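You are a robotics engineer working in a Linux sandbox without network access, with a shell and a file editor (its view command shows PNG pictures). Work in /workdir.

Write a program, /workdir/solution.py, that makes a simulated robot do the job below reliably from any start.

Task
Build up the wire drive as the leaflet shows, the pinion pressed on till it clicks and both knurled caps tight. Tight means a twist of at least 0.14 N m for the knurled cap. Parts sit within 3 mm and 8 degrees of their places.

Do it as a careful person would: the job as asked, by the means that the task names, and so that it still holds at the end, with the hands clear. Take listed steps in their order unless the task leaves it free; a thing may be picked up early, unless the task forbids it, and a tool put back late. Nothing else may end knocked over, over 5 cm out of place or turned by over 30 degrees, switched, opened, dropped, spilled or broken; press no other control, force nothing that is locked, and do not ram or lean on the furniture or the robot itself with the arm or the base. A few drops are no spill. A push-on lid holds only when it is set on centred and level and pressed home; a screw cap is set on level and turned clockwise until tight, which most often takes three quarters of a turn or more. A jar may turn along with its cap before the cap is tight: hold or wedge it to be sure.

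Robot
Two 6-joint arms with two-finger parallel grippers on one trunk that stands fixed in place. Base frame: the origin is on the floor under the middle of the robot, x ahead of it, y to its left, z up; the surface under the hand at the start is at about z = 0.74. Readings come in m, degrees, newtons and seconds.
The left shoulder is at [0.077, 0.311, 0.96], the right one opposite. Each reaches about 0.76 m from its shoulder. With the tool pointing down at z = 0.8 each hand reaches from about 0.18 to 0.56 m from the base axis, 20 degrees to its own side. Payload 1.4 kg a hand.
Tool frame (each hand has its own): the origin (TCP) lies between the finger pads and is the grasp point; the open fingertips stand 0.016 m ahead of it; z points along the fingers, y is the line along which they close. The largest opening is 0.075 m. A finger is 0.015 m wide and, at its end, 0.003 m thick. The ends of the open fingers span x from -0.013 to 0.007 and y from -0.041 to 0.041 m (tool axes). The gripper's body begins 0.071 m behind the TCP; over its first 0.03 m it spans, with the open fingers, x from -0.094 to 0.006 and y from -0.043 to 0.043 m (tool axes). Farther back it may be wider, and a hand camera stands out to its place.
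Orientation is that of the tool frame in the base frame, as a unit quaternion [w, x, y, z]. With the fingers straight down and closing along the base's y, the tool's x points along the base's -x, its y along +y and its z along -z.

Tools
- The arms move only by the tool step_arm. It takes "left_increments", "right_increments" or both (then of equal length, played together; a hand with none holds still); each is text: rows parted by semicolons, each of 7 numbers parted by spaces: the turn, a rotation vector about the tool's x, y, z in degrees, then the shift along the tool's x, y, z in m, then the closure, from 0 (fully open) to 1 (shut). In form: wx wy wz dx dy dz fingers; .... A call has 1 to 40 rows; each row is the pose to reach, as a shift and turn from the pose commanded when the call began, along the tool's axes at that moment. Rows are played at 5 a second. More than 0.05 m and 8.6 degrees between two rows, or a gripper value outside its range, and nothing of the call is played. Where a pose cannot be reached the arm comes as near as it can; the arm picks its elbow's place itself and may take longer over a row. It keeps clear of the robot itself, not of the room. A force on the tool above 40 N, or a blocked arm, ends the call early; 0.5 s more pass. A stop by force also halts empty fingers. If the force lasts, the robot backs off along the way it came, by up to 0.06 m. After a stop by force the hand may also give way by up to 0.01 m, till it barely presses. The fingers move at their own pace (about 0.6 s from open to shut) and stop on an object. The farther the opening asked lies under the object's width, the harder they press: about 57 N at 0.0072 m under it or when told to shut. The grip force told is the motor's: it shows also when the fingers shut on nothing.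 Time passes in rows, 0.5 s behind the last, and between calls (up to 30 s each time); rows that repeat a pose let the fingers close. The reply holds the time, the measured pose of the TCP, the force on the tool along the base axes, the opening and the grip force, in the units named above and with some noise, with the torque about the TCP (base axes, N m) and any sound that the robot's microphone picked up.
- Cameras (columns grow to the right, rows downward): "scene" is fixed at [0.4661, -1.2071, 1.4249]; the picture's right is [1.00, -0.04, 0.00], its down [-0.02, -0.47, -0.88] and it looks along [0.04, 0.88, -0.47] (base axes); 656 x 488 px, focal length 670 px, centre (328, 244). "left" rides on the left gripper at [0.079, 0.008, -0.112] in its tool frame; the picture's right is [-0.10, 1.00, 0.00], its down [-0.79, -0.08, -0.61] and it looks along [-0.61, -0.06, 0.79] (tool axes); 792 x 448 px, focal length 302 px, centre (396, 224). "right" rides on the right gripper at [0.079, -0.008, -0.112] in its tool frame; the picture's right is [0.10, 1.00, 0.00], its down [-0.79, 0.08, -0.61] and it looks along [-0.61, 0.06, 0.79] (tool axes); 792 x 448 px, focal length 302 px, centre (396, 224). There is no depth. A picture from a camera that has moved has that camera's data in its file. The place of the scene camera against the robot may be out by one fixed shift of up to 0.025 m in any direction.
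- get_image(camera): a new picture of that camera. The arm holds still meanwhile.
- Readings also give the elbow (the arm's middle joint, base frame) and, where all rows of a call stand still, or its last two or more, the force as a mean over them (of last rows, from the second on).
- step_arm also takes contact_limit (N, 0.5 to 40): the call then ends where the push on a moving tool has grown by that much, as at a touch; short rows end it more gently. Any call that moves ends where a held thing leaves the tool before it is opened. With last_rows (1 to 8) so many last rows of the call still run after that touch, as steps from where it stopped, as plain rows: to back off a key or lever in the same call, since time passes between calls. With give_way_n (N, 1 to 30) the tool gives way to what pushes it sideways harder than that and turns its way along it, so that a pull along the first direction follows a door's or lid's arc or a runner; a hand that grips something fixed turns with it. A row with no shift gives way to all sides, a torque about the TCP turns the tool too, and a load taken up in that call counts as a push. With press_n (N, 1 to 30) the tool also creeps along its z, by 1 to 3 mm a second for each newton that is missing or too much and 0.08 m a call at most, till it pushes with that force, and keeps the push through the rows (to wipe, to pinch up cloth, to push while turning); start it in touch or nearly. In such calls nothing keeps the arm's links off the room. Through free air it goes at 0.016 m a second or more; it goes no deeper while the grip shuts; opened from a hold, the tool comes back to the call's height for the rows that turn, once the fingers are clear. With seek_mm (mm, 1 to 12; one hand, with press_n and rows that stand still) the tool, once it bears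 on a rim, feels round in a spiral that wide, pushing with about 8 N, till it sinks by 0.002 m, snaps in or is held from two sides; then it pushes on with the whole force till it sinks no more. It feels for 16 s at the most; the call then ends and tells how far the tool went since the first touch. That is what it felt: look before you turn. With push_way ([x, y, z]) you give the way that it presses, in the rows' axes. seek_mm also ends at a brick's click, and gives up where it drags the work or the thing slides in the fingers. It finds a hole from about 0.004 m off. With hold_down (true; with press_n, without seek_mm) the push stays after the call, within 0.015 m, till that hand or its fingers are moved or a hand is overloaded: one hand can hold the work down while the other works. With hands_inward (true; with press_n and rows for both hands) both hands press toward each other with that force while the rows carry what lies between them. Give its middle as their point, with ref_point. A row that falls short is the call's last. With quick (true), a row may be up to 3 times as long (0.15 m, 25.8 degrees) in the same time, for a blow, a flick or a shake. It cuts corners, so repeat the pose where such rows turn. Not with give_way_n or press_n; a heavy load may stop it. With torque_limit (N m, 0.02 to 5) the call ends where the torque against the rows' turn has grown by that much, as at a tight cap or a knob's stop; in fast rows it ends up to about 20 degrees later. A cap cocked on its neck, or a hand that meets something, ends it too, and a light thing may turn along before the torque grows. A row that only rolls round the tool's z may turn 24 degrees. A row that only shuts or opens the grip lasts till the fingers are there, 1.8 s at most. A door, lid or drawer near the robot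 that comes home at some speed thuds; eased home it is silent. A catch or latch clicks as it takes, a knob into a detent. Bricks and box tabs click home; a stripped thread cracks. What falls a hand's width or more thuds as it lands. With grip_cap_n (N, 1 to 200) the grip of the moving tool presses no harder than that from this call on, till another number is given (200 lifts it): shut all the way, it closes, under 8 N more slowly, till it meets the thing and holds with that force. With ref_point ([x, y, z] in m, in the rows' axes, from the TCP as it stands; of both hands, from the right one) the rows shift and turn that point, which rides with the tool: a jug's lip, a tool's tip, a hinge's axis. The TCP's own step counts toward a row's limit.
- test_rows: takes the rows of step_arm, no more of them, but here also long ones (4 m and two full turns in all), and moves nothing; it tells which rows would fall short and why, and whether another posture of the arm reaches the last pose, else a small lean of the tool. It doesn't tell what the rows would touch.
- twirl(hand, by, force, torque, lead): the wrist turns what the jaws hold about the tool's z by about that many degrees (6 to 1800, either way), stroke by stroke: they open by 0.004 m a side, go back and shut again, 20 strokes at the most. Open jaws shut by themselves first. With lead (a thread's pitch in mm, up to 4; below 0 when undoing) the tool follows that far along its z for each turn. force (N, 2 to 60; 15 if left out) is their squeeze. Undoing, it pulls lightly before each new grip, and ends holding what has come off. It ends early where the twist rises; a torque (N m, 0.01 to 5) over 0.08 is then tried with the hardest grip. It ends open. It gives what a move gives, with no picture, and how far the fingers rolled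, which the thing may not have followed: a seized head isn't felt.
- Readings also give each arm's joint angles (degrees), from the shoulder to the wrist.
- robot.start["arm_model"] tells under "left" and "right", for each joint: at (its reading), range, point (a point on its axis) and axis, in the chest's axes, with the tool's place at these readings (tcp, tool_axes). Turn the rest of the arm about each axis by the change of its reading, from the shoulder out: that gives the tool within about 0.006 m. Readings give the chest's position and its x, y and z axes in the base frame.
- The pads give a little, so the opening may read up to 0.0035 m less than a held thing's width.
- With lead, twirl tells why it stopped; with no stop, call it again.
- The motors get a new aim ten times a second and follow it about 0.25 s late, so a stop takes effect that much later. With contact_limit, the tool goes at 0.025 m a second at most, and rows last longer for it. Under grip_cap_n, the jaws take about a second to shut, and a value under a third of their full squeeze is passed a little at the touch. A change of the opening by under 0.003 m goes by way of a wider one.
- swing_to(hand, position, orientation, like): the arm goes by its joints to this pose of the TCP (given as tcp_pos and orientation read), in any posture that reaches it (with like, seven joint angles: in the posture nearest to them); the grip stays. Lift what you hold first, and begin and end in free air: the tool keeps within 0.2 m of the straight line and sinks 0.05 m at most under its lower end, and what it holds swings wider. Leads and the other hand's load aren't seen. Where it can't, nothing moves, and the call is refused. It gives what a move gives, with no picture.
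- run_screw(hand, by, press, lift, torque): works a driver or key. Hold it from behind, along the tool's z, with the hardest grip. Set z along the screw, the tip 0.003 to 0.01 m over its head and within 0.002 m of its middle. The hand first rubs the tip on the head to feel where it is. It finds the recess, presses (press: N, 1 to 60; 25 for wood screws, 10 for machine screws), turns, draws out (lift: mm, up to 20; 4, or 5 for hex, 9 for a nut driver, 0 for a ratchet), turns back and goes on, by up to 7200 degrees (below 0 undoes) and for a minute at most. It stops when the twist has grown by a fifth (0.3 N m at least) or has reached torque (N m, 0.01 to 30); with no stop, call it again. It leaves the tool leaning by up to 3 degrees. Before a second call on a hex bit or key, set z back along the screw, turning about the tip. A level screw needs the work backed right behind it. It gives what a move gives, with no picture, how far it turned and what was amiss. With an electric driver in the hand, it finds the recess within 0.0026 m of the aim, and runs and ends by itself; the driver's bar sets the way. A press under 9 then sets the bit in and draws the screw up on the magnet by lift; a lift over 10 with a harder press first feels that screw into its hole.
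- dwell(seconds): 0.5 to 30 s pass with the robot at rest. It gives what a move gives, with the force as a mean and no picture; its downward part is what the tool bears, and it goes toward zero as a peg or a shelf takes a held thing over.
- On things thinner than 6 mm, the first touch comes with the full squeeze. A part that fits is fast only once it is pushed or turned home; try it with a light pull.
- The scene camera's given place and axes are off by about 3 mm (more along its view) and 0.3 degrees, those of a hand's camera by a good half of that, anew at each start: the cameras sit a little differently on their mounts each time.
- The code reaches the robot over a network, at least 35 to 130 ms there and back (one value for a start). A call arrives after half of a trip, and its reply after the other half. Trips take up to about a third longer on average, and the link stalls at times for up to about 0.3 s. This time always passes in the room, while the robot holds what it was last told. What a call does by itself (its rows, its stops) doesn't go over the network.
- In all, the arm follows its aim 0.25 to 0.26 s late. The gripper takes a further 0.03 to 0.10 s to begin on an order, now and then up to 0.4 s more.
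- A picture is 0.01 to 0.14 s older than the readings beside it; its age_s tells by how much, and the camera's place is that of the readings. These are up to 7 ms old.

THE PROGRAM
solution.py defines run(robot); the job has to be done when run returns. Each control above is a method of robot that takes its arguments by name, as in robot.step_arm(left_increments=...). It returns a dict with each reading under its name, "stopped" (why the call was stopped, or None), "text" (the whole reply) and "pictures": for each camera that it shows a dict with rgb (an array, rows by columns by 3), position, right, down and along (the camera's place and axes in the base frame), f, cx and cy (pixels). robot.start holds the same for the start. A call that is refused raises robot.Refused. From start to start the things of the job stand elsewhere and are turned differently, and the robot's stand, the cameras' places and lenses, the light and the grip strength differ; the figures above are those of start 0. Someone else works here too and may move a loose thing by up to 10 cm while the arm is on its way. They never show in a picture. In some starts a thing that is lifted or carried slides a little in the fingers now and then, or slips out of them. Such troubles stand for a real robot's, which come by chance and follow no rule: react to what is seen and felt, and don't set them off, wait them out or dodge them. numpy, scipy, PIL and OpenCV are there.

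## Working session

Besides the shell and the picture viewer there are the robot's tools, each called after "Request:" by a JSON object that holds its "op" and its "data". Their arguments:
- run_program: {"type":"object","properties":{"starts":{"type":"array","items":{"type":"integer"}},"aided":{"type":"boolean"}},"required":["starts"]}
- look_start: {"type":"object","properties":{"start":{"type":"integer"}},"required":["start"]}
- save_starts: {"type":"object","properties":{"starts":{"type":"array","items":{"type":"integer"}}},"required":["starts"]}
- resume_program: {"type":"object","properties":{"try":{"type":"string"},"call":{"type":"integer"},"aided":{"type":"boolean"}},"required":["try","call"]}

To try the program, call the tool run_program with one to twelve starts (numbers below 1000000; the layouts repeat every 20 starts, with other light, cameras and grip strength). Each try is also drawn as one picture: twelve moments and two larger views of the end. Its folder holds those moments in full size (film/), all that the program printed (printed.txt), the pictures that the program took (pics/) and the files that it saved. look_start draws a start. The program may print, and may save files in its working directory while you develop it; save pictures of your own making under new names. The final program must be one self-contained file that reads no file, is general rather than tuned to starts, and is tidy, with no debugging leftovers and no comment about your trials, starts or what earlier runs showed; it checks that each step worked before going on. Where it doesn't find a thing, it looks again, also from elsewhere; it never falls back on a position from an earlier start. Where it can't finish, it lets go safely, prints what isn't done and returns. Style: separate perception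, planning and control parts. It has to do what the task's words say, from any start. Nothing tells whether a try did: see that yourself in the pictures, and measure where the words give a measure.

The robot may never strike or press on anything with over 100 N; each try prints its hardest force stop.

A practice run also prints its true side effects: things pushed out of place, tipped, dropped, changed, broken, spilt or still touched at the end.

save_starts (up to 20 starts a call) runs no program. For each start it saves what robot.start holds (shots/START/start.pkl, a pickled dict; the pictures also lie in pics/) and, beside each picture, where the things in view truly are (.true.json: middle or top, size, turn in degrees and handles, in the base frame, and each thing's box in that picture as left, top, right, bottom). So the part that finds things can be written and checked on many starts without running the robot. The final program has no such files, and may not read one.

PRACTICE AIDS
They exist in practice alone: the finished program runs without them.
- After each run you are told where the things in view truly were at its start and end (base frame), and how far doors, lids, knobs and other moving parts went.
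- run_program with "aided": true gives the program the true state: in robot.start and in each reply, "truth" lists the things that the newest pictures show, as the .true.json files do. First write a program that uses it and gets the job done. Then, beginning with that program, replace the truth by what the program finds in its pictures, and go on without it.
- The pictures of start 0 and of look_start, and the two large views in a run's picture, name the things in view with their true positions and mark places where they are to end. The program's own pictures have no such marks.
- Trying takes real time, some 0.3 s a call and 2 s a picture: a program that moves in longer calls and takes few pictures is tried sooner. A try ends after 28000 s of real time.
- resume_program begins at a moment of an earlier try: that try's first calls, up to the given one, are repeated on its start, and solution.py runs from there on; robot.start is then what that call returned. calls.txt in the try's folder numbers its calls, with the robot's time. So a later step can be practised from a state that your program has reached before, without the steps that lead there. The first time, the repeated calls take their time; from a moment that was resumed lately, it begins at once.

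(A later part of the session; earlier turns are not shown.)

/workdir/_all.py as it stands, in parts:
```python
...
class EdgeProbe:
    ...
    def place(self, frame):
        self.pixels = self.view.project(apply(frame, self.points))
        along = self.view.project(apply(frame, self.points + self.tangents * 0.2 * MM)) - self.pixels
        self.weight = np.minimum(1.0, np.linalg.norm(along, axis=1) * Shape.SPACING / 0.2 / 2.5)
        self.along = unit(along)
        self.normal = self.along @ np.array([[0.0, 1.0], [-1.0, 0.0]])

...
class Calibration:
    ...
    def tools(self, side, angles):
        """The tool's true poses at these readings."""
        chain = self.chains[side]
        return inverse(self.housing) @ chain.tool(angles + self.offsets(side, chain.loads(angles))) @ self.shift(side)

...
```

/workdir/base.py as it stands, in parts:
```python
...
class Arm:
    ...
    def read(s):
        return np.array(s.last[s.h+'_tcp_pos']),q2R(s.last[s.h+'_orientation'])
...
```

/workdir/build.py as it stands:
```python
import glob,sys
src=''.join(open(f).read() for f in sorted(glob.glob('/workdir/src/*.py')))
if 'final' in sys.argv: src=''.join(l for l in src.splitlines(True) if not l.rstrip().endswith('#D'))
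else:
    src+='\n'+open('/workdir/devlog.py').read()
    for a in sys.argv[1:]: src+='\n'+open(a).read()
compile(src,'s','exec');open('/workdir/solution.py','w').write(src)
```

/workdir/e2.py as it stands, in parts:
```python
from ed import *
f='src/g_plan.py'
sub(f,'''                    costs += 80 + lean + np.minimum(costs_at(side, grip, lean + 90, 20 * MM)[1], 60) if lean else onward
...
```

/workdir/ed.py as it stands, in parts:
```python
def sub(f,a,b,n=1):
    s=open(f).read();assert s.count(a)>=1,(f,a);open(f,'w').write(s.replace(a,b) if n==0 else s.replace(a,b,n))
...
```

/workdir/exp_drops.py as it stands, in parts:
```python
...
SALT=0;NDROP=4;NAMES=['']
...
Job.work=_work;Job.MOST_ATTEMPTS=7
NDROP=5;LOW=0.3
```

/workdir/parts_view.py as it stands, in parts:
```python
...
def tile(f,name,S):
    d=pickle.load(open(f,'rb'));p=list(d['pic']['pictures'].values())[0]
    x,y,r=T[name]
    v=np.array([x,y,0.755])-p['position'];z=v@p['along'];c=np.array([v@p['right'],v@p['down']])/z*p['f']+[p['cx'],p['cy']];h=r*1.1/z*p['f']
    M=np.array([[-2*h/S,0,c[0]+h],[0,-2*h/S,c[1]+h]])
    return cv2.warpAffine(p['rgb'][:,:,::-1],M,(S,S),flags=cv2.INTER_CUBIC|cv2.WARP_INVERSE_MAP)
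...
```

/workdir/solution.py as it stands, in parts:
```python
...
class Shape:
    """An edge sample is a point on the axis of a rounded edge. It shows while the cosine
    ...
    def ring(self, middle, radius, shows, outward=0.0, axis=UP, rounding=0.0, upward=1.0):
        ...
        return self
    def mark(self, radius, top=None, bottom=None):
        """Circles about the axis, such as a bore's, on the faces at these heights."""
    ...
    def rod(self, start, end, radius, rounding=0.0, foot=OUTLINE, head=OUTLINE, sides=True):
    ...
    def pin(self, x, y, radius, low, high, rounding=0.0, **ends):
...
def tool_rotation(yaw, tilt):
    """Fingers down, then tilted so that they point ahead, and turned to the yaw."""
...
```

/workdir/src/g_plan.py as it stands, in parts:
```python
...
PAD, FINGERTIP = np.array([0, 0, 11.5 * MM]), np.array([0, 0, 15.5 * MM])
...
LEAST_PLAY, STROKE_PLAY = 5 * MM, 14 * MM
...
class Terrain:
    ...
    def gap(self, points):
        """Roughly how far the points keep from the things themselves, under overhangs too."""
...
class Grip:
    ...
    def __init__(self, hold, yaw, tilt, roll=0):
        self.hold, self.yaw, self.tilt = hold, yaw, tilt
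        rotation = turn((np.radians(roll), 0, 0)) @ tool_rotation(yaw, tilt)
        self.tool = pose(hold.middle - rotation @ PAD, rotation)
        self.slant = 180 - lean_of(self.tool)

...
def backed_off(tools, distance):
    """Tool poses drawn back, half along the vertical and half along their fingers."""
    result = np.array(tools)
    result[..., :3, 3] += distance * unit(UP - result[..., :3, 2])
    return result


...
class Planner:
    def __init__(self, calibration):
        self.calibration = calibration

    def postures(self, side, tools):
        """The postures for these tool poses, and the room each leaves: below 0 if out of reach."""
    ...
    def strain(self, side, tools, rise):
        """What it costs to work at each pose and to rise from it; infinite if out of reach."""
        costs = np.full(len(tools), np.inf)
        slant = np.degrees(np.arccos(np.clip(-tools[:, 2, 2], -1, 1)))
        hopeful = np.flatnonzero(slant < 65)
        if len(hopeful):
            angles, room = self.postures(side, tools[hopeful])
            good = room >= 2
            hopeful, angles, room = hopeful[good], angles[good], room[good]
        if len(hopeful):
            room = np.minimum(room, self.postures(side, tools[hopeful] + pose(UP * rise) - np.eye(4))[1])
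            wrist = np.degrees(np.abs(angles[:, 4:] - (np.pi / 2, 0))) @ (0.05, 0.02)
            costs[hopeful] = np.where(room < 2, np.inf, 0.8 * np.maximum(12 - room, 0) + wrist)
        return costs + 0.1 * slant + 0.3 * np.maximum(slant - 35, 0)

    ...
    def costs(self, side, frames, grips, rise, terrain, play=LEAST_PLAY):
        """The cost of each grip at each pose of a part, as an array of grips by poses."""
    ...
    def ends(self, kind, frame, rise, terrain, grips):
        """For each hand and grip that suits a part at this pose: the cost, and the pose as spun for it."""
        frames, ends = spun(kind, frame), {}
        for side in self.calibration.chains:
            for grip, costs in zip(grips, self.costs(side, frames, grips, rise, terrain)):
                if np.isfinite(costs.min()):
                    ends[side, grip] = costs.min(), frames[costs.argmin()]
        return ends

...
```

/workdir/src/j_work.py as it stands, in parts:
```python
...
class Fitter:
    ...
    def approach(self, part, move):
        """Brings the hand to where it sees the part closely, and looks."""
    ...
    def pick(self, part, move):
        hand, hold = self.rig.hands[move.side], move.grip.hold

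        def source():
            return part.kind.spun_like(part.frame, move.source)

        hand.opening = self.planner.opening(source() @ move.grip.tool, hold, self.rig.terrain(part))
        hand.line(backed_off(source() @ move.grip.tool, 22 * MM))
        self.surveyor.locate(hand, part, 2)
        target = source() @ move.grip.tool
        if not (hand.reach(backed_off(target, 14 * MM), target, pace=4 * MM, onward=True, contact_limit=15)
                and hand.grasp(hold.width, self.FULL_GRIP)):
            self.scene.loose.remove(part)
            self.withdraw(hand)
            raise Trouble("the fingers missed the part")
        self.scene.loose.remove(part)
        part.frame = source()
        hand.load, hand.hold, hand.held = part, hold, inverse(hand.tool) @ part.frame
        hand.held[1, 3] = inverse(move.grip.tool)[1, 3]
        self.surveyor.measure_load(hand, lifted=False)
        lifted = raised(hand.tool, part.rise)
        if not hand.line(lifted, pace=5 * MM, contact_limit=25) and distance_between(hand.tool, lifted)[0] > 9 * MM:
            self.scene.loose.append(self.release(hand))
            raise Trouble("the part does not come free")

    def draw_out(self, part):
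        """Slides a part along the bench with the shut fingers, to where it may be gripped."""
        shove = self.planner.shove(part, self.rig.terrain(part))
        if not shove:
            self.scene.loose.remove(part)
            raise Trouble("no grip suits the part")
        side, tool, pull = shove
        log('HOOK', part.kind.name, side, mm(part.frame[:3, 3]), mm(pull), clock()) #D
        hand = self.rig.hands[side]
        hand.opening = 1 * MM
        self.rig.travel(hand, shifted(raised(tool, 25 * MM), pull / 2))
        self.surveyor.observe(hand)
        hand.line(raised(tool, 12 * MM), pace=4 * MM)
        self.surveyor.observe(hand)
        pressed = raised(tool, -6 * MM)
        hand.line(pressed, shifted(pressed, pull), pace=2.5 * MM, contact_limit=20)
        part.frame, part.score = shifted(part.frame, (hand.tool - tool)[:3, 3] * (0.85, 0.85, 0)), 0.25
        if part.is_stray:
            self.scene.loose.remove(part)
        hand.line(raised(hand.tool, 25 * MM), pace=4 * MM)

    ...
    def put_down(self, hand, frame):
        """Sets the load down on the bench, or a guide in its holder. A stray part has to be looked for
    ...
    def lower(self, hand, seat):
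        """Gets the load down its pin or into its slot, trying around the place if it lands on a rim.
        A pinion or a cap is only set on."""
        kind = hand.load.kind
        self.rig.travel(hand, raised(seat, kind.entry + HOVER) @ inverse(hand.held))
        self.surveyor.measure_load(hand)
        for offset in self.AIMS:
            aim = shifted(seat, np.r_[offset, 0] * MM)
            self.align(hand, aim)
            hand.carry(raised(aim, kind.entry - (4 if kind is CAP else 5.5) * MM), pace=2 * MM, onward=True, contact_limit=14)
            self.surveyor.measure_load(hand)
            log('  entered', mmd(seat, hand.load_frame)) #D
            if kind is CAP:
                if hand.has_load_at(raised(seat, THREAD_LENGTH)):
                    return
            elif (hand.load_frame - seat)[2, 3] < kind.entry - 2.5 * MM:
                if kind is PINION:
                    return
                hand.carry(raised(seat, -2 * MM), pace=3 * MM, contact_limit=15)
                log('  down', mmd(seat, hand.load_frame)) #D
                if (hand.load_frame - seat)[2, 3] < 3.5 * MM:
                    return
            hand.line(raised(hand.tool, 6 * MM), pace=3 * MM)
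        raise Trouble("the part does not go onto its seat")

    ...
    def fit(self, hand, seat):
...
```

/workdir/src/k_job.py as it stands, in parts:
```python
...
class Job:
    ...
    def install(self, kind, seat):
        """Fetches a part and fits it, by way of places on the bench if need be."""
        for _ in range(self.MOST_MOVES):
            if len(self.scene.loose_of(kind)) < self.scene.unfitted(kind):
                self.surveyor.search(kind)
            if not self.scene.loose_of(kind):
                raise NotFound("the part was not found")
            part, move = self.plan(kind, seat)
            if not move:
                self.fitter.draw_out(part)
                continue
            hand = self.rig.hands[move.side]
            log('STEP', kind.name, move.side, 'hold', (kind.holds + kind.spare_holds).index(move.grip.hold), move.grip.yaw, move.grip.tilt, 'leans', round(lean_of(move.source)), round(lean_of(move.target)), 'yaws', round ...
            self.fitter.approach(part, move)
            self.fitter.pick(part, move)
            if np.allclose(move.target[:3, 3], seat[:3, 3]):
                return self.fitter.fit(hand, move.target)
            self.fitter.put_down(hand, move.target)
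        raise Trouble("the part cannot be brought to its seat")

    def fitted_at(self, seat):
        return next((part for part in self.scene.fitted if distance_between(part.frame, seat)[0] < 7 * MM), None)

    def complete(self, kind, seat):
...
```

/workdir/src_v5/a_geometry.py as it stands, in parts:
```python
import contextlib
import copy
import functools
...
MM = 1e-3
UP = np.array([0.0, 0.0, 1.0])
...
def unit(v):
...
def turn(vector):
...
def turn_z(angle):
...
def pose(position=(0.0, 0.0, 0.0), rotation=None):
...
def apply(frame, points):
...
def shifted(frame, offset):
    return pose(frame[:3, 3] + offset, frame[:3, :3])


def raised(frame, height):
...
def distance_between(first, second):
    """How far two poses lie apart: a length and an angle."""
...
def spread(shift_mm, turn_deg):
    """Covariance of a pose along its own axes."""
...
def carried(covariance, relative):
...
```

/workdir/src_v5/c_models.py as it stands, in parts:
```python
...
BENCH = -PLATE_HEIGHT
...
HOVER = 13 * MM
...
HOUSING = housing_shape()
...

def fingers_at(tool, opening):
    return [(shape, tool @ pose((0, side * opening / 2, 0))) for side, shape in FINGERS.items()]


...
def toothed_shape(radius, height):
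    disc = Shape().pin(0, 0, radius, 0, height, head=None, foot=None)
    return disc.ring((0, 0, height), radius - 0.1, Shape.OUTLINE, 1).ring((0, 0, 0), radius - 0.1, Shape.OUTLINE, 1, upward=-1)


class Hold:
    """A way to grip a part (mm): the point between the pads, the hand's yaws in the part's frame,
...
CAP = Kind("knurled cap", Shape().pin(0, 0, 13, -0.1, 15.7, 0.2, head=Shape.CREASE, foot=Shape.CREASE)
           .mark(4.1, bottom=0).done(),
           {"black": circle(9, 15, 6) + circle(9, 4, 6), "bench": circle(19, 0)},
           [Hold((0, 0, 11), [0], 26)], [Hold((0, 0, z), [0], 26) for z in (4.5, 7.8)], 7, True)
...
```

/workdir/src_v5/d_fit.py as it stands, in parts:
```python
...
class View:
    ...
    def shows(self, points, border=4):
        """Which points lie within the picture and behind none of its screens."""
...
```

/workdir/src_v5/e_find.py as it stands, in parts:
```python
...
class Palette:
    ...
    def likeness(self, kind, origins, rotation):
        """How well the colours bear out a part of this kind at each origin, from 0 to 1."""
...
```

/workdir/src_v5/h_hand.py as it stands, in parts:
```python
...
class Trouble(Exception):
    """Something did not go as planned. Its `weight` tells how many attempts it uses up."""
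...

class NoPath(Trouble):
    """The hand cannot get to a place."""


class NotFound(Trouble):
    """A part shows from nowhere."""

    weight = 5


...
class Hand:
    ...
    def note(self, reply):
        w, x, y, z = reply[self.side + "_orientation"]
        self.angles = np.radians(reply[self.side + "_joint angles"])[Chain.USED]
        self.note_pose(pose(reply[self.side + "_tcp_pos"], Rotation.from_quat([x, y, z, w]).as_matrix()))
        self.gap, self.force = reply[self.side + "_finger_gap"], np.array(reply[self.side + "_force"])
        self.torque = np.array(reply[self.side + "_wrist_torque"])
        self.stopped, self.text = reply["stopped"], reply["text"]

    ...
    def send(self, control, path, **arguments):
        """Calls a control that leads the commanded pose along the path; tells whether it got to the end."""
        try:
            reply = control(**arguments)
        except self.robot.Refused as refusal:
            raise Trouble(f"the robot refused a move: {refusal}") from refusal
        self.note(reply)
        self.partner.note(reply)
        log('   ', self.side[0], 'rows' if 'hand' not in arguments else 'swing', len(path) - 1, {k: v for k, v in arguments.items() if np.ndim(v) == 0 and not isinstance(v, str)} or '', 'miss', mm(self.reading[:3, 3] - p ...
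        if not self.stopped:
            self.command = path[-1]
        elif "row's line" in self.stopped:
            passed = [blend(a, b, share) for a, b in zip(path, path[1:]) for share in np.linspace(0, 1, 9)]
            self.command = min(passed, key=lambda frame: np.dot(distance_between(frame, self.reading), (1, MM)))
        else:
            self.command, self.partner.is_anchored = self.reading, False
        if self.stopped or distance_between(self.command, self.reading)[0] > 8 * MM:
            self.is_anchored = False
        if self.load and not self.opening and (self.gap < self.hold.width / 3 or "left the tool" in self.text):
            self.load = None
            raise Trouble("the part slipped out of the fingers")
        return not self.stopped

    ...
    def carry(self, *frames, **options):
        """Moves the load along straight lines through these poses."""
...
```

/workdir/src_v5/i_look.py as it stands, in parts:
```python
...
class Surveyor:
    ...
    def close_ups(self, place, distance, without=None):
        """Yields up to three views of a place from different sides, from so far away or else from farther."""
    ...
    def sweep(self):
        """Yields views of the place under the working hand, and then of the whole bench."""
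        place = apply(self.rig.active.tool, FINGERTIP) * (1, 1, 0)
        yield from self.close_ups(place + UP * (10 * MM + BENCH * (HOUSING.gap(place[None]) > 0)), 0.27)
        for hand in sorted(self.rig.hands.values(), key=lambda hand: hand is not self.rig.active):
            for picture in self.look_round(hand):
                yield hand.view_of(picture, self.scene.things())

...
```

```bash
cd /workdir && cat src/d_fit.py src/f_chain.py
```

```text
# ----------------------------------------------------------------------------
# Perception: fitting a shape's edges to pictures
# ----------------------------------------------------------------------------

FAINT_EDGE, STRONG_EDGE = 2.0, 9.0
WIDEST_SEARCH = 60


class View:
    """A picture with its camera's pose, and the shapes that may hide things in it:
    each given with its pose and a margin."""

    RIM = 2 * WIDEST_SEARCH

    def __init__(self, picture, camera, screens=()):
        self.rgb = np.asarray(picture["rgb"])
        self.image = cv2.GaussianBlur(self.rgb.astype(np.float32), (0, 0), 0.6)
        self.focal = picture["f"]
        self.centre = np.array([picture["cx"], picture["cy"]]) - 0.5
        self.camera, self.screens, self.edge_maps = camera, list(screens), {}

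    def behind(self, shape, frame):
        """The same view with one more screen."""
        view = copy.copy(self)
        view.screens = self.screens + [(shape, frame, 1.2 * MM)]
        return view

    def project(self, points):
        local = apply(inverse(self.camera), points)
        return self.centre + self.focal * local[..., :2] / np.maximum(local[..., 2:], 1e-3)

    def shows(self, points, border=4):
        """Which points lie within the picture and behind none of its screens."""
        pixels = self.project(points)
        seen = np.all((pixels > border) & (pixels < np.array(self.rgb.shape[1::-1]) - 1 - border), axis=1)
        seen &= apply(inverse(self.camera), points)[:, 2] > 0.02
        for shape, frame, margin in self.screens:
            back = inverse(frame)
            seen[seen] = ~shape.hides(apply(back, self.camera[:3, 3]), apply(back, points[seen]), margin)
        return seen

    def shows_well(self, shape, frame):
        points = apply(frame, shape.cloud)
        return np.linalg.norm(points[0] - self.camera[:3, 3]) < 0.36 and self.shows(points, 20).mean() > 0.9

    def colours(self, pixels):
        grid = np.asarray(pixels, np.float32)
        return cv2.remap(self.image, grid[..., 0], grid[..., 1], cv2.INTER_LINEAR, borderMode=cv2.BORDER_REPLICATE)

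    def sample(self, layer, points):
        """What a layer of the picture's size holds at these points; 0 outside it."""
        pixels = np.round(self.project(points)).astype(int)
        inside = np.all((pixels >= 0) & (pixels < layer.shape[::-1]), axis=-1)
        return layer[pixels[..., 1] * inside, pixels[..., 0] * inside] * inside

    def edge_map(self, sector, slack):
        """How strong an edge lies within `slack` pixels, across one of eight directions; with a rim."""
        if not self.edge_maps:
            right, down = (cv2.Sobel(self.image, cv2.CV_32F, *order, scale=0.125) for order in ((1, 0), (0, 1)))
            xx, xy, yy = (cv2.transform(a * b, np.ones((1, 3))) for a, b in ((right, right), (right, down), (down, down)))
            angles = np.arange(8) * np.pi / 8
            slopes = [np.sqrt(np.abs(c * c * xx + 2 * c * s * xy + s * s * yy))
                      for c, s in zip(np.cos(angles).tolist(), np.sin(angles).tolist())]
            for k, crossing in enumerate(slopes):
                edge = np.clip((crossing - 1.5 * slopes[k - 4] - 1.0) / STRONG_EDGE, 0, 1)
                self.edge_maps[k, 0] = np.pad(edge, self.RIM)
        if (sector, slack) not in self.edge_maps:
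            self.edge_maps[sector, slack] = cv2.dilate(self.edge_maps[sector, 0], np.ones((2 * slack + 1,) * 2, np.uint8))
        return self.edge_maps[sector, slack]


class EdgeProbe:
    """The visible edge samples of a shape in one view, and the picture's edges across each."""

    STEP = 0.5

    def __init__(self, view, shape, frame):
        self.view = view
        samples = shape.edges(apply(inverse(frame), view.camera[:3, 3]))
        seen = view.shows(apply(frame, samples[0]))
        self.points, self.tangents, self.softness = (column[seen] for column in samples)
        self.place(frame)

    def place(self, frame):
        self.pixels = self.view.project(apply(frame, self.points))
        along = self.view.project(apply(frame, self.points + self.tangents * 0.2 * MM)) - self.pixels
        self.weight = np.minimum(1.0, np.linalg.norm(along, axis=1) * Shape.SPACING / 0.2 / 2.5)
        self.along = unit(along)
        self.normal = self.along @ np.array([[0.0, 1.0], [-1.0, 0.0]])

    def search(self, reach):
        """Notes each sample's colour steps, with their strength, within so many pixels."""
        across = np.arange(-reach - 1, reach + 1.01, self.STEP)
        line = self.pixels[:, None] + across[None, :, None] * self.normal[:, None]
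        colours = sum(self.view.colours(line + k * self.along[:, None]) for k in (-1, 0, 1)) / 3
        slope = np.linalg.norm(colours[:, 2:] - colours[:, :-2], axis=2) / (2 * self.STEP)
        before, here, after = slope[:, :-2], slope[:, 1:-1], slope[:, 2:]
        peak = (here >= before) & (here > after) & (here > FAINT_EDGE)
        bend = np.minimum(before - 2 * here + after, -1e-6)
        self.offsets = across[2:-2] + self.STEP * np.clip(0.5 * (before - after) / bend, -1, 1)
        rival = cv2.dilate(here, np.ones((1, 13), np.uint8))
        self.strength = peak * np.minimum(1.0, here / STRONG_EDGE) * here / np.maximum(rival, 1e-6)

    def match(self, frame, blur):
        """Each sample's miss, in pixels, to its likeliest edge, and that edge's weight."""
        moved = np.sum((self.view.project(apply(frame, self.points)) - self.pixels) * self.normal, axis=1)
        misses = self.offsets - moved[:, None]
        weights = self.strength / (1 + (misses / (blur * self.softness[:, None])) ** 2) ** 2
        rows, best = np.arange(len(misses)), weights.argmax(1)
        return misses[rows, best], weights[rows, best] * self.weight

    def jacobian(self, frame):
        relative = inverse(self.view.camera) @ frame
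        local = apply(relative, self.points)
        pull = np.c_[self.normal, -np.sum(self.normal * local[:, :2], axis=1) / local[:, 2]]
        pull = (pull * self.view.focal / local[:, 2:]) @ relative[:3, :3]
        return np.c_[pull, np.cross(self.points, pull)]

    def moved(self, frame, shift, covariance):
        """The likeliest pose that shifts the samples so in the picture."""
        jacobian = self.jacobian(frame)
        return nudged(frame, np.linalg.solve(jacobian.T @ jacobian / len(jacobian) + 0.05 * np.linalg.inv(covariance),
                                             jacobian.T @ (self.normal @ shift) / len(jacobian)))

    def best_shifts(self, reach, count, slack=1):
        """The shifts in the picture, within so many pixels, that lay the samples best on edges."""
        sectors = np.round(np.arctan2(self.normal[:, 1], self.normal[:, 0]) * 8 / np.pi).astype(int) % 8
        maps, side = [self.view.edge_map(sector, slack) for sector in range(8)], 2 * reach + 1
        corners = np.round(self.pixels).astype(int) + View.RIM - reach
        corners = np.clip(corners, 0, np.array(maps[0].shape[::-1]) - side)
        score = np.zeros((side, side), np.float32)
        for (x, y), sector, weight in zip(corners.tolist(), sectors, self.weight.tolist()):
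            score += weight * maps[sector][y:y + side, x:x + side]
        score = cv2.GaussianBlur(score, (0, 0), 1.0) / self.weight.sum()
        rows, columns = np.nonzero(score >= cv2.dilate(score, np.ones((7, 7), np.uint8)))
        order = np.argsort(-score[rows, columns])[:count]
        return [(score[rows[i], columns[i]], np.array([columns[i], rows[i]]) - reach) for i in order]


class Fit:
    """A fitted pose with its covariance, the share of the visible edges that the pictures
    bear out, and how many samples were visible."""

    def __init__(self, frame, covariance, score=0.0, count=0.0):
        self.frame, self.covariance, self.score, self.count = frame, covariance, score, count

    def beats(self, other, margin):
        """Whether it is borne out clearly better than the other fit."""
        return self.score > other.score + margin + 4 / max(self.count, 1)


def fit_shape(views, shape, prior, covariance, first=None, blurs=(3.0, 1.5, 0.8)):
    """The pose that lays the shape's edges on those of the views, within the prior's covariance."""
    stiffness = np.linalg.inv(covariance)
    frame = prior if first is None else first
    probed = None
    for blur in blurs:
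        if probed is None or np.any(np.array(distance_between(probed, frame)) > (1.5 * MM, 1.5)):
            probed, probes = frame, [EdgeProbe(view, shape, frame) for view in views]
            probes = [probe for probe in probes if len(probe.points) > 3]
            if not probes:
                return Fit(prior, covariance)
        for probe in probes:
            probe.place(frame)
            probe.search(round(2 * blur + 3))
        for _ in range(4):
            information, pull = stiffness.copy(), stiffness @ step_between(frame, prior)
            for probe in probes:
                misses, weights = probe.match(frame, blur)
                jacobian, weights = probe.jacobian(frame), weights / probe.softness ** 2
                information += (jacobian.T * weights) @ jacobian
                pull += (jacobian.T * weights) @ misses
            frame = nudged(frame, np.linalg.solve(information, pull))
    count = sum(probe.weight.sum() for probe in probes)
    score = sum(probe.match(frame, 1.5)[1].sum() for probe in probes) / count
    return Fit(frame, np.linalg.inv(information), score, count)


def spread_out(probe, prior, covariance):
    """Poses that cover the covariance once each may be shifted in the picture, with how many
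    pixels such a shift may take, and how many the edges may still be off then."""
    root = np.linalg.cholesky(covariance)
    moves = probe.jacobian(prior) @ root
    shifts = np.linalg.lstsq(probe.normal, moves, rcond=0.05)[0]
    _, warps, ways = np.linalg.svd((moves - probe.normal @ shifts) / np.sqrt(len(moves)), full_matrices=False)
    slack = int(np.clip(round(warps[0]), 1, 3))
    counts = np.minimum(np.round(1.2 * warps[:3] / slack), 2)
    levels = [np.arange(-count, count + 1) * 1.7 / (count + 0.3) for count in counts]
    poses = [nudged(prior, root @ (np.array(mix) @ ways[:3])) for mix in itertools.product(*levels)
             if np.linalg.norm(mix) < 2.3]
    return poses, int(np.clip(2.5 * np.linalg.norm(shifts, 2), 4, WIDEST_SEARCH)), slack


def search_shape(view, shape, priors, covariance, keep=3):
    """Like fit_shape, for priors that may be many pixels off: tries the best few matches."""
    trials = []
    for prior in priors:
        probe = EdgeProbe(view, shape, prior)
        if len(probe.points) > 8:
            poses, reach, slack = spread_out(probe, prior, covariance)
            for start in poses:
                probe.place(start)
                trials += [(score, prior, probe.moved(start, shift, covariance), slack, probe.weight.sum())
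                           for score, shift in probe.best_shifts(reach, keep, slack)]
    best = Fit(priors[0], covariance)
    trials.sort(key=lambda trial: -trial[0])
    for score, prior, first, slack, count in trials[:keep]:
        if score < 0.75 * trials[0][0]:
            break
        fit = fit_shape([view], shape, prior, covariance, first, (slack + 2.0, 2.5, 1.5, 0.8))
        if fit.count > 0.5 * count and fit.score > best.score:
            best = fit
    return best


# ----------------------------------------------------------------------------
# The arms' kinematics, and their calibration against the housing.
# Joint angles are in radians here.
# ----------------------------------------------------------------------------

def tool_rotation(yaw, tilt):
    """Fingers down, then tilted so that they point ahead, and turned to the yaw."""
    return turn_z(yaw) @ turn((0, -np.radians(tilt), 0)) @ np.diag([-1.0, 1.0, -1.0])


class Chain:
    """One arm's joints. Every method takes one posture or an array of them."""

    USED = [0, 1, 3, 4, 5, 6]
    ELBOW = 2

    def __init__(self, start, side):
        model = start["arm_model"][side]
        chest = pose(start["chest position"], Rotation.from_matrix(np.transpose(start["chest axes"])).as_matrix())
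        self.rest = np.radians(model["at"])[self.USED]
        self.low, self.high = np.radians(model["range"])[self.USED].T
        self.axes = unit(np.array(model["axis"])[self.USED]) @ chest[:3, :3].T
        self.points = apply(chest, model["point"])[self.USED]
        self.end = chest @ pose(model["tcp"], Rotation.from_matrix(np.transpose(model["tool_axes"])).as_matrix())
        self.twists = np.zeros((6, 4, 4))
        self.twists[:, :3, :3] = np.cross(np.eye(3)[None], self.axes[:, None])
        self.twists[:, :3, 3] = -np.cross(self.axes, self.points)
        self.shoulder = self.points[0]

    def forward(self, angles):
        """The tool's pose, and each joint's axis and a point on it."""
        change = (np.asarray(angles) - self.rest)[..., None, None]
        moves = np.eye(4) + np.sin(change) * self.twists + (1 - np.cos(change)) * (self.twists @ self.twists)
        for joint in range(1, 6):
            moves[..., joint, :, :] = moves[..., joint - 1, :, :] @ moves[..., joint, :, :]
        axes = (moves[..., :3, :3] @ self.axes[..., None])[..., 0]
        points = (moves[..., :3, :3] @ self.points[..., None])[..., 0] + moves[..., :3, 3]
        return moves[..., 5, :, :] @ self.end, axes, points

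    def tool(self, angles):
        return self.forward(angles)[0]

    def solve(self, targets, guess=None):
        """The postures for an array of tool poses, and which of them were reached."""
        targets, lever = np.asarray(targets), 0.2
        if guess is None:
            offset = targets[:, :2, 3] - self.shoulder[:2]
            bearing = np.arctan2(offset[:, 1], offset[:, 0])
            heading = np.arctan2(-targets[:, 0, 1], targets[:, 1, 1])
            guess = np.tile(np.radians([0.0, 45, 70, 55, 90, 0]), (len(targets), 1))
            guess[:, 0], guess[:, 5] = bearing, np.radians(wrap(np.degrees(bearing - heading)))
        postures, open_ = np.broadcast_to(guess, (len(targets), 6)).copy(), np.arange(len(targets))
        for _ in range(16):
            tools, axes, points = self.forward(postures[open_])
            twist = np.cross(tools[:, :3, :3], targets[open_, :3, :3], axis=1).sum(2) / 2
            miss = np.c_[targets[open_, :3, 3] - tools[:, :3, 3], lever * twist]
            rates = np.concatenate([np.cross(axes, tools[:, None, :3, 3] - points), lever * axes], axis=2)
            step = np.linalg.solve(rates @ rates.transpose(0, 2, 1) + 2e-5 * np.eye(6), rates @ miss[..., None])[..., 0]
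            postures[open_] += step / np.maximum(1.0, np.abs(step).max(1, keepdims=True) / 0.4)
            postures[:, self.ELBOW] = np.maximum(postures[:, self.ELBOW], np.radians(22))
            open_ = open_[np.abs(miss).max(1) > 2e-5]
            if not len(open_):
                break
        return postures, np.abs(self.tool(postures) - targets).max((1, 2)) < 3e-4

    def room(self, angles):
        """How many degrees a posture keeps from the joints' limits and from a straight elbow."""
        limits = np.minimum(angles - self.low, self.high - angles).min(-1)
        return np.minimum(np.degrees(limits), np.degrees(angles[..., self.ELBOW]) - 30)

    def loads(self, angles):
        """The joints' torques under the arm's own weight, in N m."""
        tool, axes, points = self.forward(angles)
        arm = (points[..., 1:4, :] + points[..., 2:5, :]) / 2
        wrist = points[..., 5:, :] + np.array([[0], [0.06]]) * tool[..., None, :3, 2]
        levers = np.concatenate([arm, wrist], axis=-2)[..., None, :, :] - points[..., None, :]
        masses = np.triu(np.ones((6, 5)), -1) * (1.4, 1.0, 0.45, 0.4, 0.6)
        return np.sum(np.cross(np.sum(levers * masses[..., None], axis=-2), -9.81 * UP) * axes, axis=-1)


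class Calibration:
    """Estimates the housing's pose together with how each arm differs from its readings: an offset
    and a sag under load for each joint, and a shift of the tool. It takes and gives poses in the
    housing's frame; until that is sighted, the middle of the search area stands in for it."""

    MEAN = np.r_[np.zeros(6), np.radians([0, 0, 0.1, 0.05, 0.25, 0]), np.zeros(3)]
    DEVIATION = np.r_[np.radians([1.5, 1.5, 1.5, 2.5, 2.5, 3]), np.radians([1e-3, 0.06, 0.15, 0.2, 0.2, 1e-3]),
                      np.full(3, 2 * MM)]
    PLAY = spread(0.6, 0.18)

    def __init__(self, chains):
        self.chains, self.sightings = chains, []
        self.columns = {side: np.arange(15) + 15 * i for i, side in enumerate(chains)}
        self.errors = np.tile(self.MEAN, 2)
        self.housing = level_pose(SEARCH_MIDDLE)
        self.covariance = None

    def offsets(self, side, loads):
        errors = self.errors[self.columns[side]]
        return errors[:6] + errors[6:12] * loads

    def shift(self, side):
        return pose(self.errors[self.columns[side]][12:])

    def tools(self, side, angles):
        """The tool's true poses at these readings."""
        chain = self.chains[side]
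        return inverse(self.housing) @ chain.tool(angles + self.offsets(side, chain.loads(angles))) @ self.shift(side)

    def sensitivity(self, side, angles, loads):
        """The tool's true pose in the base frame, and how it changes with the errors."""
        tool, axes, points = self.chains[side].forward(angles + self.offsets(side, loads))
        tool = tool @ self.shift(side)
        joints = np.vstack([(np.cross(axes, tool[:3, 3] - points) @ tool[:3, :3]).T, (axes @ tool[:3, :3]).T])
        rates = np.zeros((6, 36))
        rates[:, self.columns[side]] = np.hstack([joints, joints * loads, np.eye(6, 3)])
        return tool, rates

    def readings_for(self, side, tools, guess=None):
        """The joint readings at which the tool truly stands at these poses, and which can be reached."""
        chain = self.chains[side]
        angles, reached = chain.solve(self.housing @ np.asarray(tools) @ inverse(self.shift(side)), guess)
        return angles - self.offsets(side, chain.loads(angles - self.offsets(side, chain.loads(angles)))), reached

    def doubt(self, side, angles):
        """The covariance of the housing's pose as seen from the tool."""
        tool, rates = self.sensitivity(side, angles, self.chains[side].loads(angles))
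        seen = inverse(tool) @ self.housing
        rates = carrier(seen) @ rates
        rates[:, 30:] = -np.eye(6)
        return rates @ self.covariance @ rates.T + carried(self.PLAY, seen)

    def add(self, side, angles, seen, covariance):
        """Takes in the housing's pose as seen in the tool's frame."""
        weight = np.linalg.inv(4 * covariance + carried(self.PLAY, seen))
        if not self.sightings:
            self.housing = self.housing @ self.tools(side, angles) @ seen
        self.sightings.append((side, angles, self.chains[side].loads(angles), seen, weight))
        stiffness = np.r_[np.tile(self.DEVIATION, 2), 1, 1, 1, np.radians([0.05, 0.05]), 1] ** -2
        for round_ in range(3 if len(self.sightings) < 14 else 2):
            information = np.diag(stiffness)
            tilt = np.cross(UP, self.housing[2, :3])
            pull = stiffness * np.r_[np.tile(self.MEAN, 2) - self.errors, 0, 0, 0, tilt[:2], 0]
            for hand, posture, loads, sight, weight in self.sightings:
                tool, rates = self.sensitivity(hand, posture, loads)
                rates, miss = carrier(sight) @ rates, step_between(self.housing, tool @ sight)
                rates[:, 30:] = -np.eye(6)
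                if round_:
                    weight = weight / max(1.0, miss @ weight @ miss / 20)
                information += rates.T @ weight @ rates
                pull -= rates.T @ weight @ miss
            self.covariance = np.linalg.inv(information)
            step = self.covariance @ pull
            self.errors, self.housing = self.errors + step[:30], nudged(self.housing, step[30:])
```

```bash
cd /workdir && cat > e1.py <<'EOF'
from ed import *
sub('src/a_geometry.py','''    return pose(frame[:3, 3] + offset, frame[:3, :3])
''','''    """A pose, or each of an array of poses, shifted by the offset."""
    result = np.array(frame, float)
    result[..., :3, 3] += offset
    return result
''')
sub('src/g_plan.py','tools[hopeful] + pose(UP * rise) - np.eye(4))[1])','raised(tools[hopeful], rise))[1])')
sub('src/g_plan.py','''    result = np.array(tools)
    result[..., :3, 3] += distance * unit(UP - result[..., :3, 2])
    return result
''','''    return shifted(tools, distance * unit(UP - tools[..., :3, 2]))
''')
sub('src/c_models.py','''def fingers_at(tool, opening):''','''def ground_at(point):
    """The height of the plate or the bench, whichever lies under a point."""
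    return BENCH * (HOUSING.gap(np.array([[point[0], point[1], -1 * MM]])) > 0)


def fingers_at(tool, opening):''')
sub('src/i_look.py','''        place = apply(self.rig.active.tool, FINGERTIP) * (1, 1, 0)
        yield from self.close_ups(place + UP * (10 * MM + BENCH * (HOUSING.gap(place[None]) > 0)), 0.27)''','''        tip = apply(self.rig.active.tool, FINGERTIP)
        yield from self.close_ups(np.r_[tip[:2], ground_at(tip) + 10 * MM], 0.27)''')
sub('src/g_plan.py','''        self.calibration = calibration

    def postures(''','''        self.calibration, self.failures = calibration, []

    def misgiving(self, side, grip):
        """The extra cost of a grip that is like those of moves which have failed."""
        alike = [move.grip for move in self.failures if move.side == side and move.grip.hold is grip.hold]
        return 5 * sum(distance_between(other.tool, grip.tool)[1] < 12 for other in alike) ** 2

    def postures(''')
sub('src/g_plan.py','ends[side, grip] = costs.min(), frames[costs.argmin()]','ends[side, grip] = costs.min() + self.misgiving(side, grip), frames[costs.argmin()]')
sub('src/k_job.py','''            self.fitter.approach(part, move)
            self.fitter.pick(part, move)
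            if np.allclose(move.target[:3, 3], seat[:3, 3]):
                return self.fitter.fit(hand, move.target)
            self.fitter.put_down(hand, move.target)
''','''            try:
                self.fitter.approach(part, move)
                self.fitter.pick(part, move)
                if np.allclose(move.target[:3, 3], seat[:3, 3]):
                    return self.fitter.fit(hand, move.target)
                self.fitter.put_down(hand, move.target)
            except BadMove:
                self.planner.failures.append(move)
                raise
''')
sub('src/h_hand.py','''class NoPath(Trouble):''','''class BadMove(Trouble):
    """A move failed that may well fail again if it is made in the same way."""


class NoPath(BadMove):''')
sub('src/h_hand.py','''class NotFound(Trouble):
    """A part shows from nowhere."""
''','''class Hopeless(Trouble):
    """A part shows from nowhere, or lies where the hands cannot get at it."""
''')
sub('src/k_job.py','raise NotFound(','raise Hopeless(')
sub('src/j_work.py','raise Trouble("no grip suits the part")','raise Hopeless("no grip suits the part")')
sub('src/j_work.py','raise Trouble("the fingers missed the part")','raise BadMove("the fingers missed the part")')
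sub('src/j_work.py','raise Trouble("the part does not go onto its seat")','raise BadMove("the part does not go onto its seat")')
sub('src/h_hand.py','weight = 5','weight = 4')
EOF
PYTHONPATH=. python e1.py; export OMP_NUM_THREADS=1 OPENBLAS_NUM_THREADS=1; (ulimit -v 2000000; timeout 500 python t33.py 0 50 guide arm > t3a.out 2>&1 &) ; sleep 6; (ulimit -v 2000000; for s in 0 6 8 22; do timeout 500 python t35.py plate $s $((s+1)); done > t3b.out 2>&1;  timeout 300 python t35.py capplate 0 16 >> t3b.out 2>&1); sleep 5; cat t3a.out t3b.out
```

```text
0 L17 blue wire guide [   0 -151  -62] lean 90: hook[ 28 -20] sl15 [r h6 0/-80 sl 10>45 c176 35>90] [r h6 0/-50 sl 40>45 c120 5>0] [r h0 0/35 sl 35>35 c12 seat] ok 19s
2 L16 inlet pressure arm [  93 -202  -51] lean 121: [r h7 180/130 sl 16>55 c277 75>90] [r h0 180/55 sl 42>55 c58 0>0] [r h2 45/30 sl 30>30 c18 seat] ok 19s
4 L14 blue wire guide [  -6 -100    9] lean 90: [r h10 90/-40 sl 50>40 c39 0>0] [l h0 0/25 sl 25>25 c8 seat] ok 11s
6 L8 inlet pressure arm [125 -81 -51] lean 0: [r h2 45/30 sl 30>30 c24 seat] ok 1s
8 L14 blue wire guide [-26 -95   6] lean 90: [l h6 0/-40 sl 50>40 c36 0>0] [l h0 0/25 sl 25>25 c9 seat] ok 7s
10 L15 inlet pressure arm [133 -78 -51] lean 90: [r h3 180/-55 sl 36>40 c151 15>0] [r h2 45/30 sl 30>30 c17 seat] ok 6s
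12 L12 blue wire guide [34 92  6] lean 90: [l h6 180/120 sl 30>50 c255 70>90] [l h6 180/55 sl 35>55 c34 0>0] [r h0 0/35 sl 35>35 c11 seat] ok 18s
14 L3 inlet pressure arm [  12 -209  -41] lean 90: [r h8 -90/50 sl 50>50 c54 0>0] [r h0 0/35 sl 35>35 c18 seat] ok 11s
16 L10 blue wire guide [ -63 -126  -62] lean 90: [r h6 0/-55 sl 35>45 c135 10>90] [r h6 0/-45 sl 45>45 c30 0>0] [l h0 0/25 sl 25>25 c7 seat] ok 16s
18 L17 inlet pressure arm [ 68 -81  23] lean 48: [r h1 -78/25 sl 42>25 c32 0>0] [r h0 0/35 sl 35>35 c15 seat] ok 8s
20 L17 blue wire guide [-35 -56  15] lean 180: [r h3 180/-115 sl 65>40 c291 75>90] [r h4 180/-50 sl 40>45 c120 5>0] [l h0 0/35 sl 35>35 c10 seat] ok 15s
22 L15 inlet pressure arm [105 -73 -41] lean 90: [r h8 -90/100 sl 34>55 c237 45>0] [r h0 0/35 sl 35>35 c15 seat] ok 5s
24 L7 blue wire guide [ -32 -106    9] lean 90: [r h10 90/45 sl 45>45 c28 0>0] [l h0 0/25 sl 25>25 c7 seat] ok 11s
26 L17 inlet pressure arm [  52 -163  -51] lean 180: [r h5 345/-125 sl 55>50 c283 75>90] [r h5 330/-40 sl 50>35 c133 5>0] [r h1 -78/0 sl 0>0 c17 0>0] [r h0 0/35 sl 35>35 c15 seat] ok 22s
28 L13 blue wire guide [33 11  6] lean 90: hook[18 57] sl35 [r h6 0/-50 sl 40>45 c133 5>0] [r h0 0/35 sl 35>35 c12 seat] ok 10s
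32 L17 blue wire guide [-23 -81   9] lean 90: [r h11 0/-175 sl 5>45 c211 45>90] [r h8 -90/-45 sl 45>45 c36 0>0] [l h0 0/25 sl 25>25 c8 seat] ok 17s
34 L1 inlet pressure arm [  67 -109   16] lean 0: [r h2 -135/25 sl 25>25 c33 0>0] [r h0 0/35 sl 35>35 c16 seat] ok 11s
36 L7 blue wire guide [ -67 -173  -62] lean 90: [r h5 180/100 sl 10>50 c231 50>90] [r h6 180/60 sl 30>55 c126 5>0] [r h8 -90/0 sl 0>0 c11 0>0] [r h0 0/35 sl 35>35 c9 seat] ok 20s
0 L17 blue wire guide [39  9  9] lean 90: hook[-6 59] sl35 [r h13 0/30 c215] ok 22s
6 L8 blue wire guide [-18 -90   6] lean 90: hook[ 18 -57] sl15 hook[-60   0] sl15 [r h4 0/55 c29] ok 75s
8 L14 blue wire guide [ 63 -36   6] lean 90: hook[-10 -33] sl35 [r h4 0/115 c240] ok 13s
22 L15 blue wire guide [ 49 -90   6] lean 90: hook[ 3 34] sl15 [r h4 0/115 c246] ok 14s
0 L17 knurled cap [54 86 12] lean 90: [r h0 0/-45 c131] ok 10s
1 L9 knurled cap [ 60 -71   7] lean 180: [r h2 0/-115 c282] ok 10s
2 L16 knurled cap [54 36  7] lean 180: [l h1 0/-115 c286] ok 8s
3 L16 knurled cap [ 38 -56   7] lean 180: [r h1 0/-140 c311] ok 6s
4 L14 knurled cap [44 96  7] lean 180: [r h1 0/-115 c285] ok 8s
5 L13 knurled cap [-25 -90  12] lean 90: [r h0 0/-35 c35] ok 7s
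6 L8 knurled cap [-18 -89   7] lean 0: [r h0 0/25 c6] ok 1s
7 L18 knurled cap [55 55 12] lean 90: [l h1 0/110 c238] ok 10s
8 L14 knurled cap [ 63 -36   7] lean 180: [r h2 0/-120 c288] ok 12s
9 L8 knurled cap [ 57 -94  12] lean 90: [r h0 0/-45 c133] ok 8s
10 L15 knurled cap [41 65 12] lean 90: [r h1 0/110 c237] ok 8s
11 L2 knurled cap [-17  89   7] lean 180: [r h1 0/120 c269] ok 10s
12 L12 knurled cap [ 59 -62  12] lean 90: [r h0 0/-45 c127] ok 6s
13 L17 knurled cap [51 62 12] lean 90: [l h1 0/110 c234] ok 8s
14 L3 knurled cap [41 95 12] lean 90: hook[ 10 -33] sl35 [r h0 0/-55 c141] ok 21s
15 L18 knurled cap [ 59 -96   7] lean 0: [r h0 0/20 c4] ok 1s
```

```bash
cd /workdir && python build.py final && wc solution.py && awk 'length>120{print FILENAME":"FNR": "length}' solution.py | wc -l; for f in src/*.py; do awk -v f=$f 'length>120 && !/#D$/{print f":"FNR": "$0}' $f; done; python - <<'EOF'
import ast,re,collections
s=open('/workdir/solution.py').read();t=ast.parse(s)
names=collections.Counter(re.findall(r'[A-Za-z_][A-Za-z_0-9]*',s))
for n in ast.walk(t):
    if isinstance(n,(ast.FunctionDef,ast.ClassDef)) and names[n.name]<2: print('unused',n.name)
    if isinstance(n,ast.Name) and isinstance(n.ctx,ast.Store) and names[n.id]<2: print('unused var',n.id)
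    if isinstance(n,ast.Attribute) and isinstance(n.ctx,ast.Store) and names[n.attr]<2: print('unused attr',n.attr)
loads=collections.Counter(n.attr for n in ast.walk(t) if isinstance(n,ast.Attribute) and isinstance(n.ctx,ast.Load))
print({n.attr for n in ast.walk(t) if isinstance(n,ast.Attribute) and isinstance(n.ctx,ast.Store) and not loads[n.attr]})
for f in ast.walk(t):
    if isinstance(f,ast.FunctionDef):
        used={n.id for n in ast.walk(f) if isinstance(n,ast.Name) and isinstance(n.ctx,ast.Load)}
        for n in ast.walk(f):
            if isinstance(n,ast.Name) and isinstance(n.ctx,ast.Store) and n.id not in used and n.id!='_': print('local',f.name,n.id)
            if isinstance(n,ast.arg) and n.arg not in used and n.arg!='self': print('arg',f.name,n.arg)
EOF
python -m pyflakes solution.py 2>&1 | head -3; python --version
```

```text
  2324  13935 120566 solution.py
13
src/c_models.py:119:     return disc.ring((0, 0, height), radius - 0.1, Shape.OUTLINE, 1).ring((0, 0, 0), radius - 0.1, Shape.OUTLINE, 1, upward=-1)
src/c_models.py:189:                    Hold((-6.2, side * 56.1, 10), [0, 180], 20.8, 8, 10), Hold((-6.2, side * 56.1, 14), [90, -90], 11.6, 8, 10)]
src/c_models.py:221: TENSIONER = Kind("tensioner", Shape().pin(0, 0, 8, 0, 21.3, 0.3, head=Shape.CREASE, foot=Shape.CREASE).mark(4.2, top=21.3, bottom=0)
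src/c_models.py:228:                  [Hold((x, 0, 10.7), [0, 180], 6, 12, rolls=range(-60, 61, 10)) for x in (34, 50)], 21, is_reversible=True)
src/d_fit.py:60:             xx, xy, yy = (cv2.transform(a * b, np.ones((1, 3))) for a, b in ((right, right), (right, down), (down, down)))
src/d_fit.py:68:             self.edge_maps[sector, slack] = cv2.dilate(self.edge_maps[sector, 0], np.ones((2 * slack + 1,) * 2, np.uint8))
src/e_find.py:46:         light, cover = (cv2.blur(cv2.blur(layer, (45, 45)), (45, 45)) for layer in (logs[..., 0] * benchlike, benchlike))
src/e_find.py:79:             trials.append(np.c_[self.likeness(kind, origins, turn_z(yaw)), np.full(len(origins), yaw), origins, middles])
src/e_stray.py:158:             weight = np.linalg.inv(fit.covariance + carried(spread(0.7, 1.5), pose(-middle)) + 0.001 * np.outer(ray, ray))
src/g_plan.py:105:         points = np.float32(frames[:, None, :3, 3]) + np.float32(cloud) @ np.float32(frames[:, :3, :3]).transpose(0, 2, 1)
src/g_plan.py:326:             for grip, costs in zip(grips, np.tile(self.costs(side, frames[:60], grips, HOVER, terrain, STROKE_PLAY), 2)):
src/g_plan.py:341:         angles, room = self.postures(side, [shifted(tool, UP * height + inward * pull) for pull in np.arange(0, 0.15, 0.01)])
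src/j_work.py:125:             hand.carry(raised(aim, kind.entry - (4 if kind is CAP else 5.5) * MM), pace=2 * MM, onward=True, contact_limit=14)
{'force', 'tilt', 'yaw'}
arg block middle
python3.13: No module named pyflakes
Python 3.13.15
```

```bash
cd /workdir && cat > e1.py <<'EOF'
from ed import *
sub('src/c_models.py','''    disc = Shape().pin(0, 0, radius, 0, height, head=None, foot=None)
    return disc.ring((0, 0, height), radius - 0.1, Shape.OUTLINE, 1).ring((0, 0, 0), radius - 0.1, Shape.OUTLINE, 1, upward=-1)
''','''    disc = Shape().pin(0, 0, radius, 0, height, head=None, foot=None)
    disc.ring((0, 0, height), radius - 0.1, Shape.OUTLINE, 1)
    return disc.ring((0, 0, 0), radius - 0.1, Shape.OUTLINE, 1, upward=-1)
''')
sub('src/c_models.py','''20.8, 8, 10), Hold((-6.2''','''20.8, 8, 10),
                   Hold((-6.2''')
sub('src/c_models.py','''head=Shape.CREASE, foot=Shape.CREASE).mark(4.2, top=21.3, bottom=0)
                 .rod((8, 0, 10.7)''','''head=Shape.CREASE, foot=Shape.CREASE)
                 .mark(4.2, top=21.3, bottom=0).rod((8, 0, 10.7)''')
sub('src/c_models.py','''for x in (34, 50)], 21, is_reversible=True)''','''for x in (34, 50)],
                 21, is_reversible=True)''')
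sub('src/d_fit.py','''            xx, xy, yy = (cv2.transform(a * b, np.ones((1, 3))) for a, b in ((right, right), (right, down), (down, down)))
''','''            xx, xy, yy = (cv2.transform(layer, np.ones((1, 3))) for layer in (right * right, right * down, down * down))
''')
sub('src/d_fit.py','''            self.edge_maps[sector, slack] = cv2.dilate(self.edge_maps[sector, 0], np.ones((2 * slack + 1,) * 2, np.uint8))
''','''            kernel = np.ones((2 * slack + 1, 2 * slack + 1), np.uint8)
            self.edge_maps[sector, slack] = cv2.dilate(self.edge_maps[sector, 0], kernel)
''')
sub('src/e_find.py','''(45, 45)) for layer in (logs''','''(45, 45))
                        for layer in (logs''')
sub('src/e_find.py','''            trials.append(np.c_[self.likeness(kind, origins, turn_z(yaw)), np.full(len(origins), yaw), origins, middles])
''','''            scores = self.likeness(kind, origins, turn_z(yaw))
            trials.append(np.c_[scores, np.full(len(origins), yaw), origins, middles])
''')
sub('src/e_stray.py','''            weight = np.linalg.inv(fit.covariance + carried(spread(0.7, 1.5), pose(-middle)) + 0.001 * np.outer(ray, ray))
''','''            noise = carried(spread(0.7, 1.5), pose(-middle)) + 0.001 * np.outer(ray, ray)
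            weight = np.linalg.inv(fit.covariance + noise)
''')
sub('src/g_plan.py','''        points = np.float32(frames[:, None, :3, 3]) + np.float32(cloud) @ np.float32(frames[:, :3, :3]).transpose(0, 2, 1)
''','''        frames = np.float32(frames)
        points = frames[:, None, :3, 3] + np.float32(cloud) @ frames[:, :3, :3].transpose(0, 2, 1)
''')
sub('src/g_plan.py','''            for grip, costs in zip(grips, np.tile(self.costs(side, frames[:60], grips, HOVER, terrain, STROKE_PLAY), 2)):
''','''            one_round = self.costs(side, frames[:60], grips, HOVER, terrain, STROKE_PLAY)
            for grip, costs in zip(grips, np.tile(one_round, 2)):
''')
sub('src/g_plan.py','''        angles, room = self.postures(side, [shifted(tool, UP * height + inward * pull) for pull in np.arange(0, 0.15, 0.01)])
''','''        tools = [shifted(tool, UP * height + inward * pull) for pull in np.arange(0, 0.15, 0.01)]
        angles, room = self.postures(side, tools)
''')
sub('src/j_work.py','''            hand.carry(raised(aim, kind.entry - (4 if kind is CAP else 5.5) * MM), pace=2 * MM, onward=True, contact_limit=14)
''','''            depth = (4 if kind is CAP else 5.5) * MM
            hand.carry(raised(aim, kind.entry - depth), pace=2 * MM, onward=True, contact_limit=14)
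''')
sub('src/h_hand.py','''        self.gap, self.force = reply[self.side + "_finger_gap"], np.array(reply[self.side + "_force"])
        self.torque = np.array(reply[self.side + "_wrist_torque"])
''','''        self.force = np.array(reply[self.side + "_force"]) #D
        self.gap, self.torque = reply[self.side + "_finger_gap"], reply[self.side + "_wrist_torque"]
''')
sub('src/h_hand.py',"self.torque * 100","np.array(self.torque) * 100")
sub('src/g_plan.py','''        self.hold, self.yaw, self.tilt = hold, yaw, tilt
        rotation = turn((np.radians(roll), 0, 0)) @ tool_rotation(yaw, tilt)
        self.tool = pose(hold.middle - rotation @ PAD, rotation)
''','''        self.yaw, self.tilt = yaw, tilt #D
        rotation = turn((np.radians(roll), 0, 0)) @ tool_rotation(yaw, tilt)
        self.hold, self.tool = hold, pose(hold.middle - rotation @ PAD, rotation)
''')
sub('src/a_geometry.py','import contextlib\n','''"""Builds up the wire drive as its leaflet shows.

The hands' cameras find the housing and the parts by fitting edge models to their pictures, and every
sight of the housing also corrects the arms' readings. Each part is gripped so that the same grip suits
its seat, measured in the fingers, lowered onto its pin or into its slot, and checked. The pinion is
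pressed on till it clicks, and the caps are screwed down till they stand a firm twist. A part that has
been moved or has fallen is looked for anew, and stood up again if need be.

In this file: geometry and models, perception, planning, control, and the job itself.
"""

import contextlib
''')
sub('exp_drops.py','NDROP=5;LOW=0.3',"NDROP=5;LOW=0.35;SALT=1;NAMES=['guide','tensioner','outlet']")
EOF
PYTHONPATH=. python e1.py; python build.py final; awk 'length>120' solution.py; python build.py exp_drops.py
```

```text
(no output)
```

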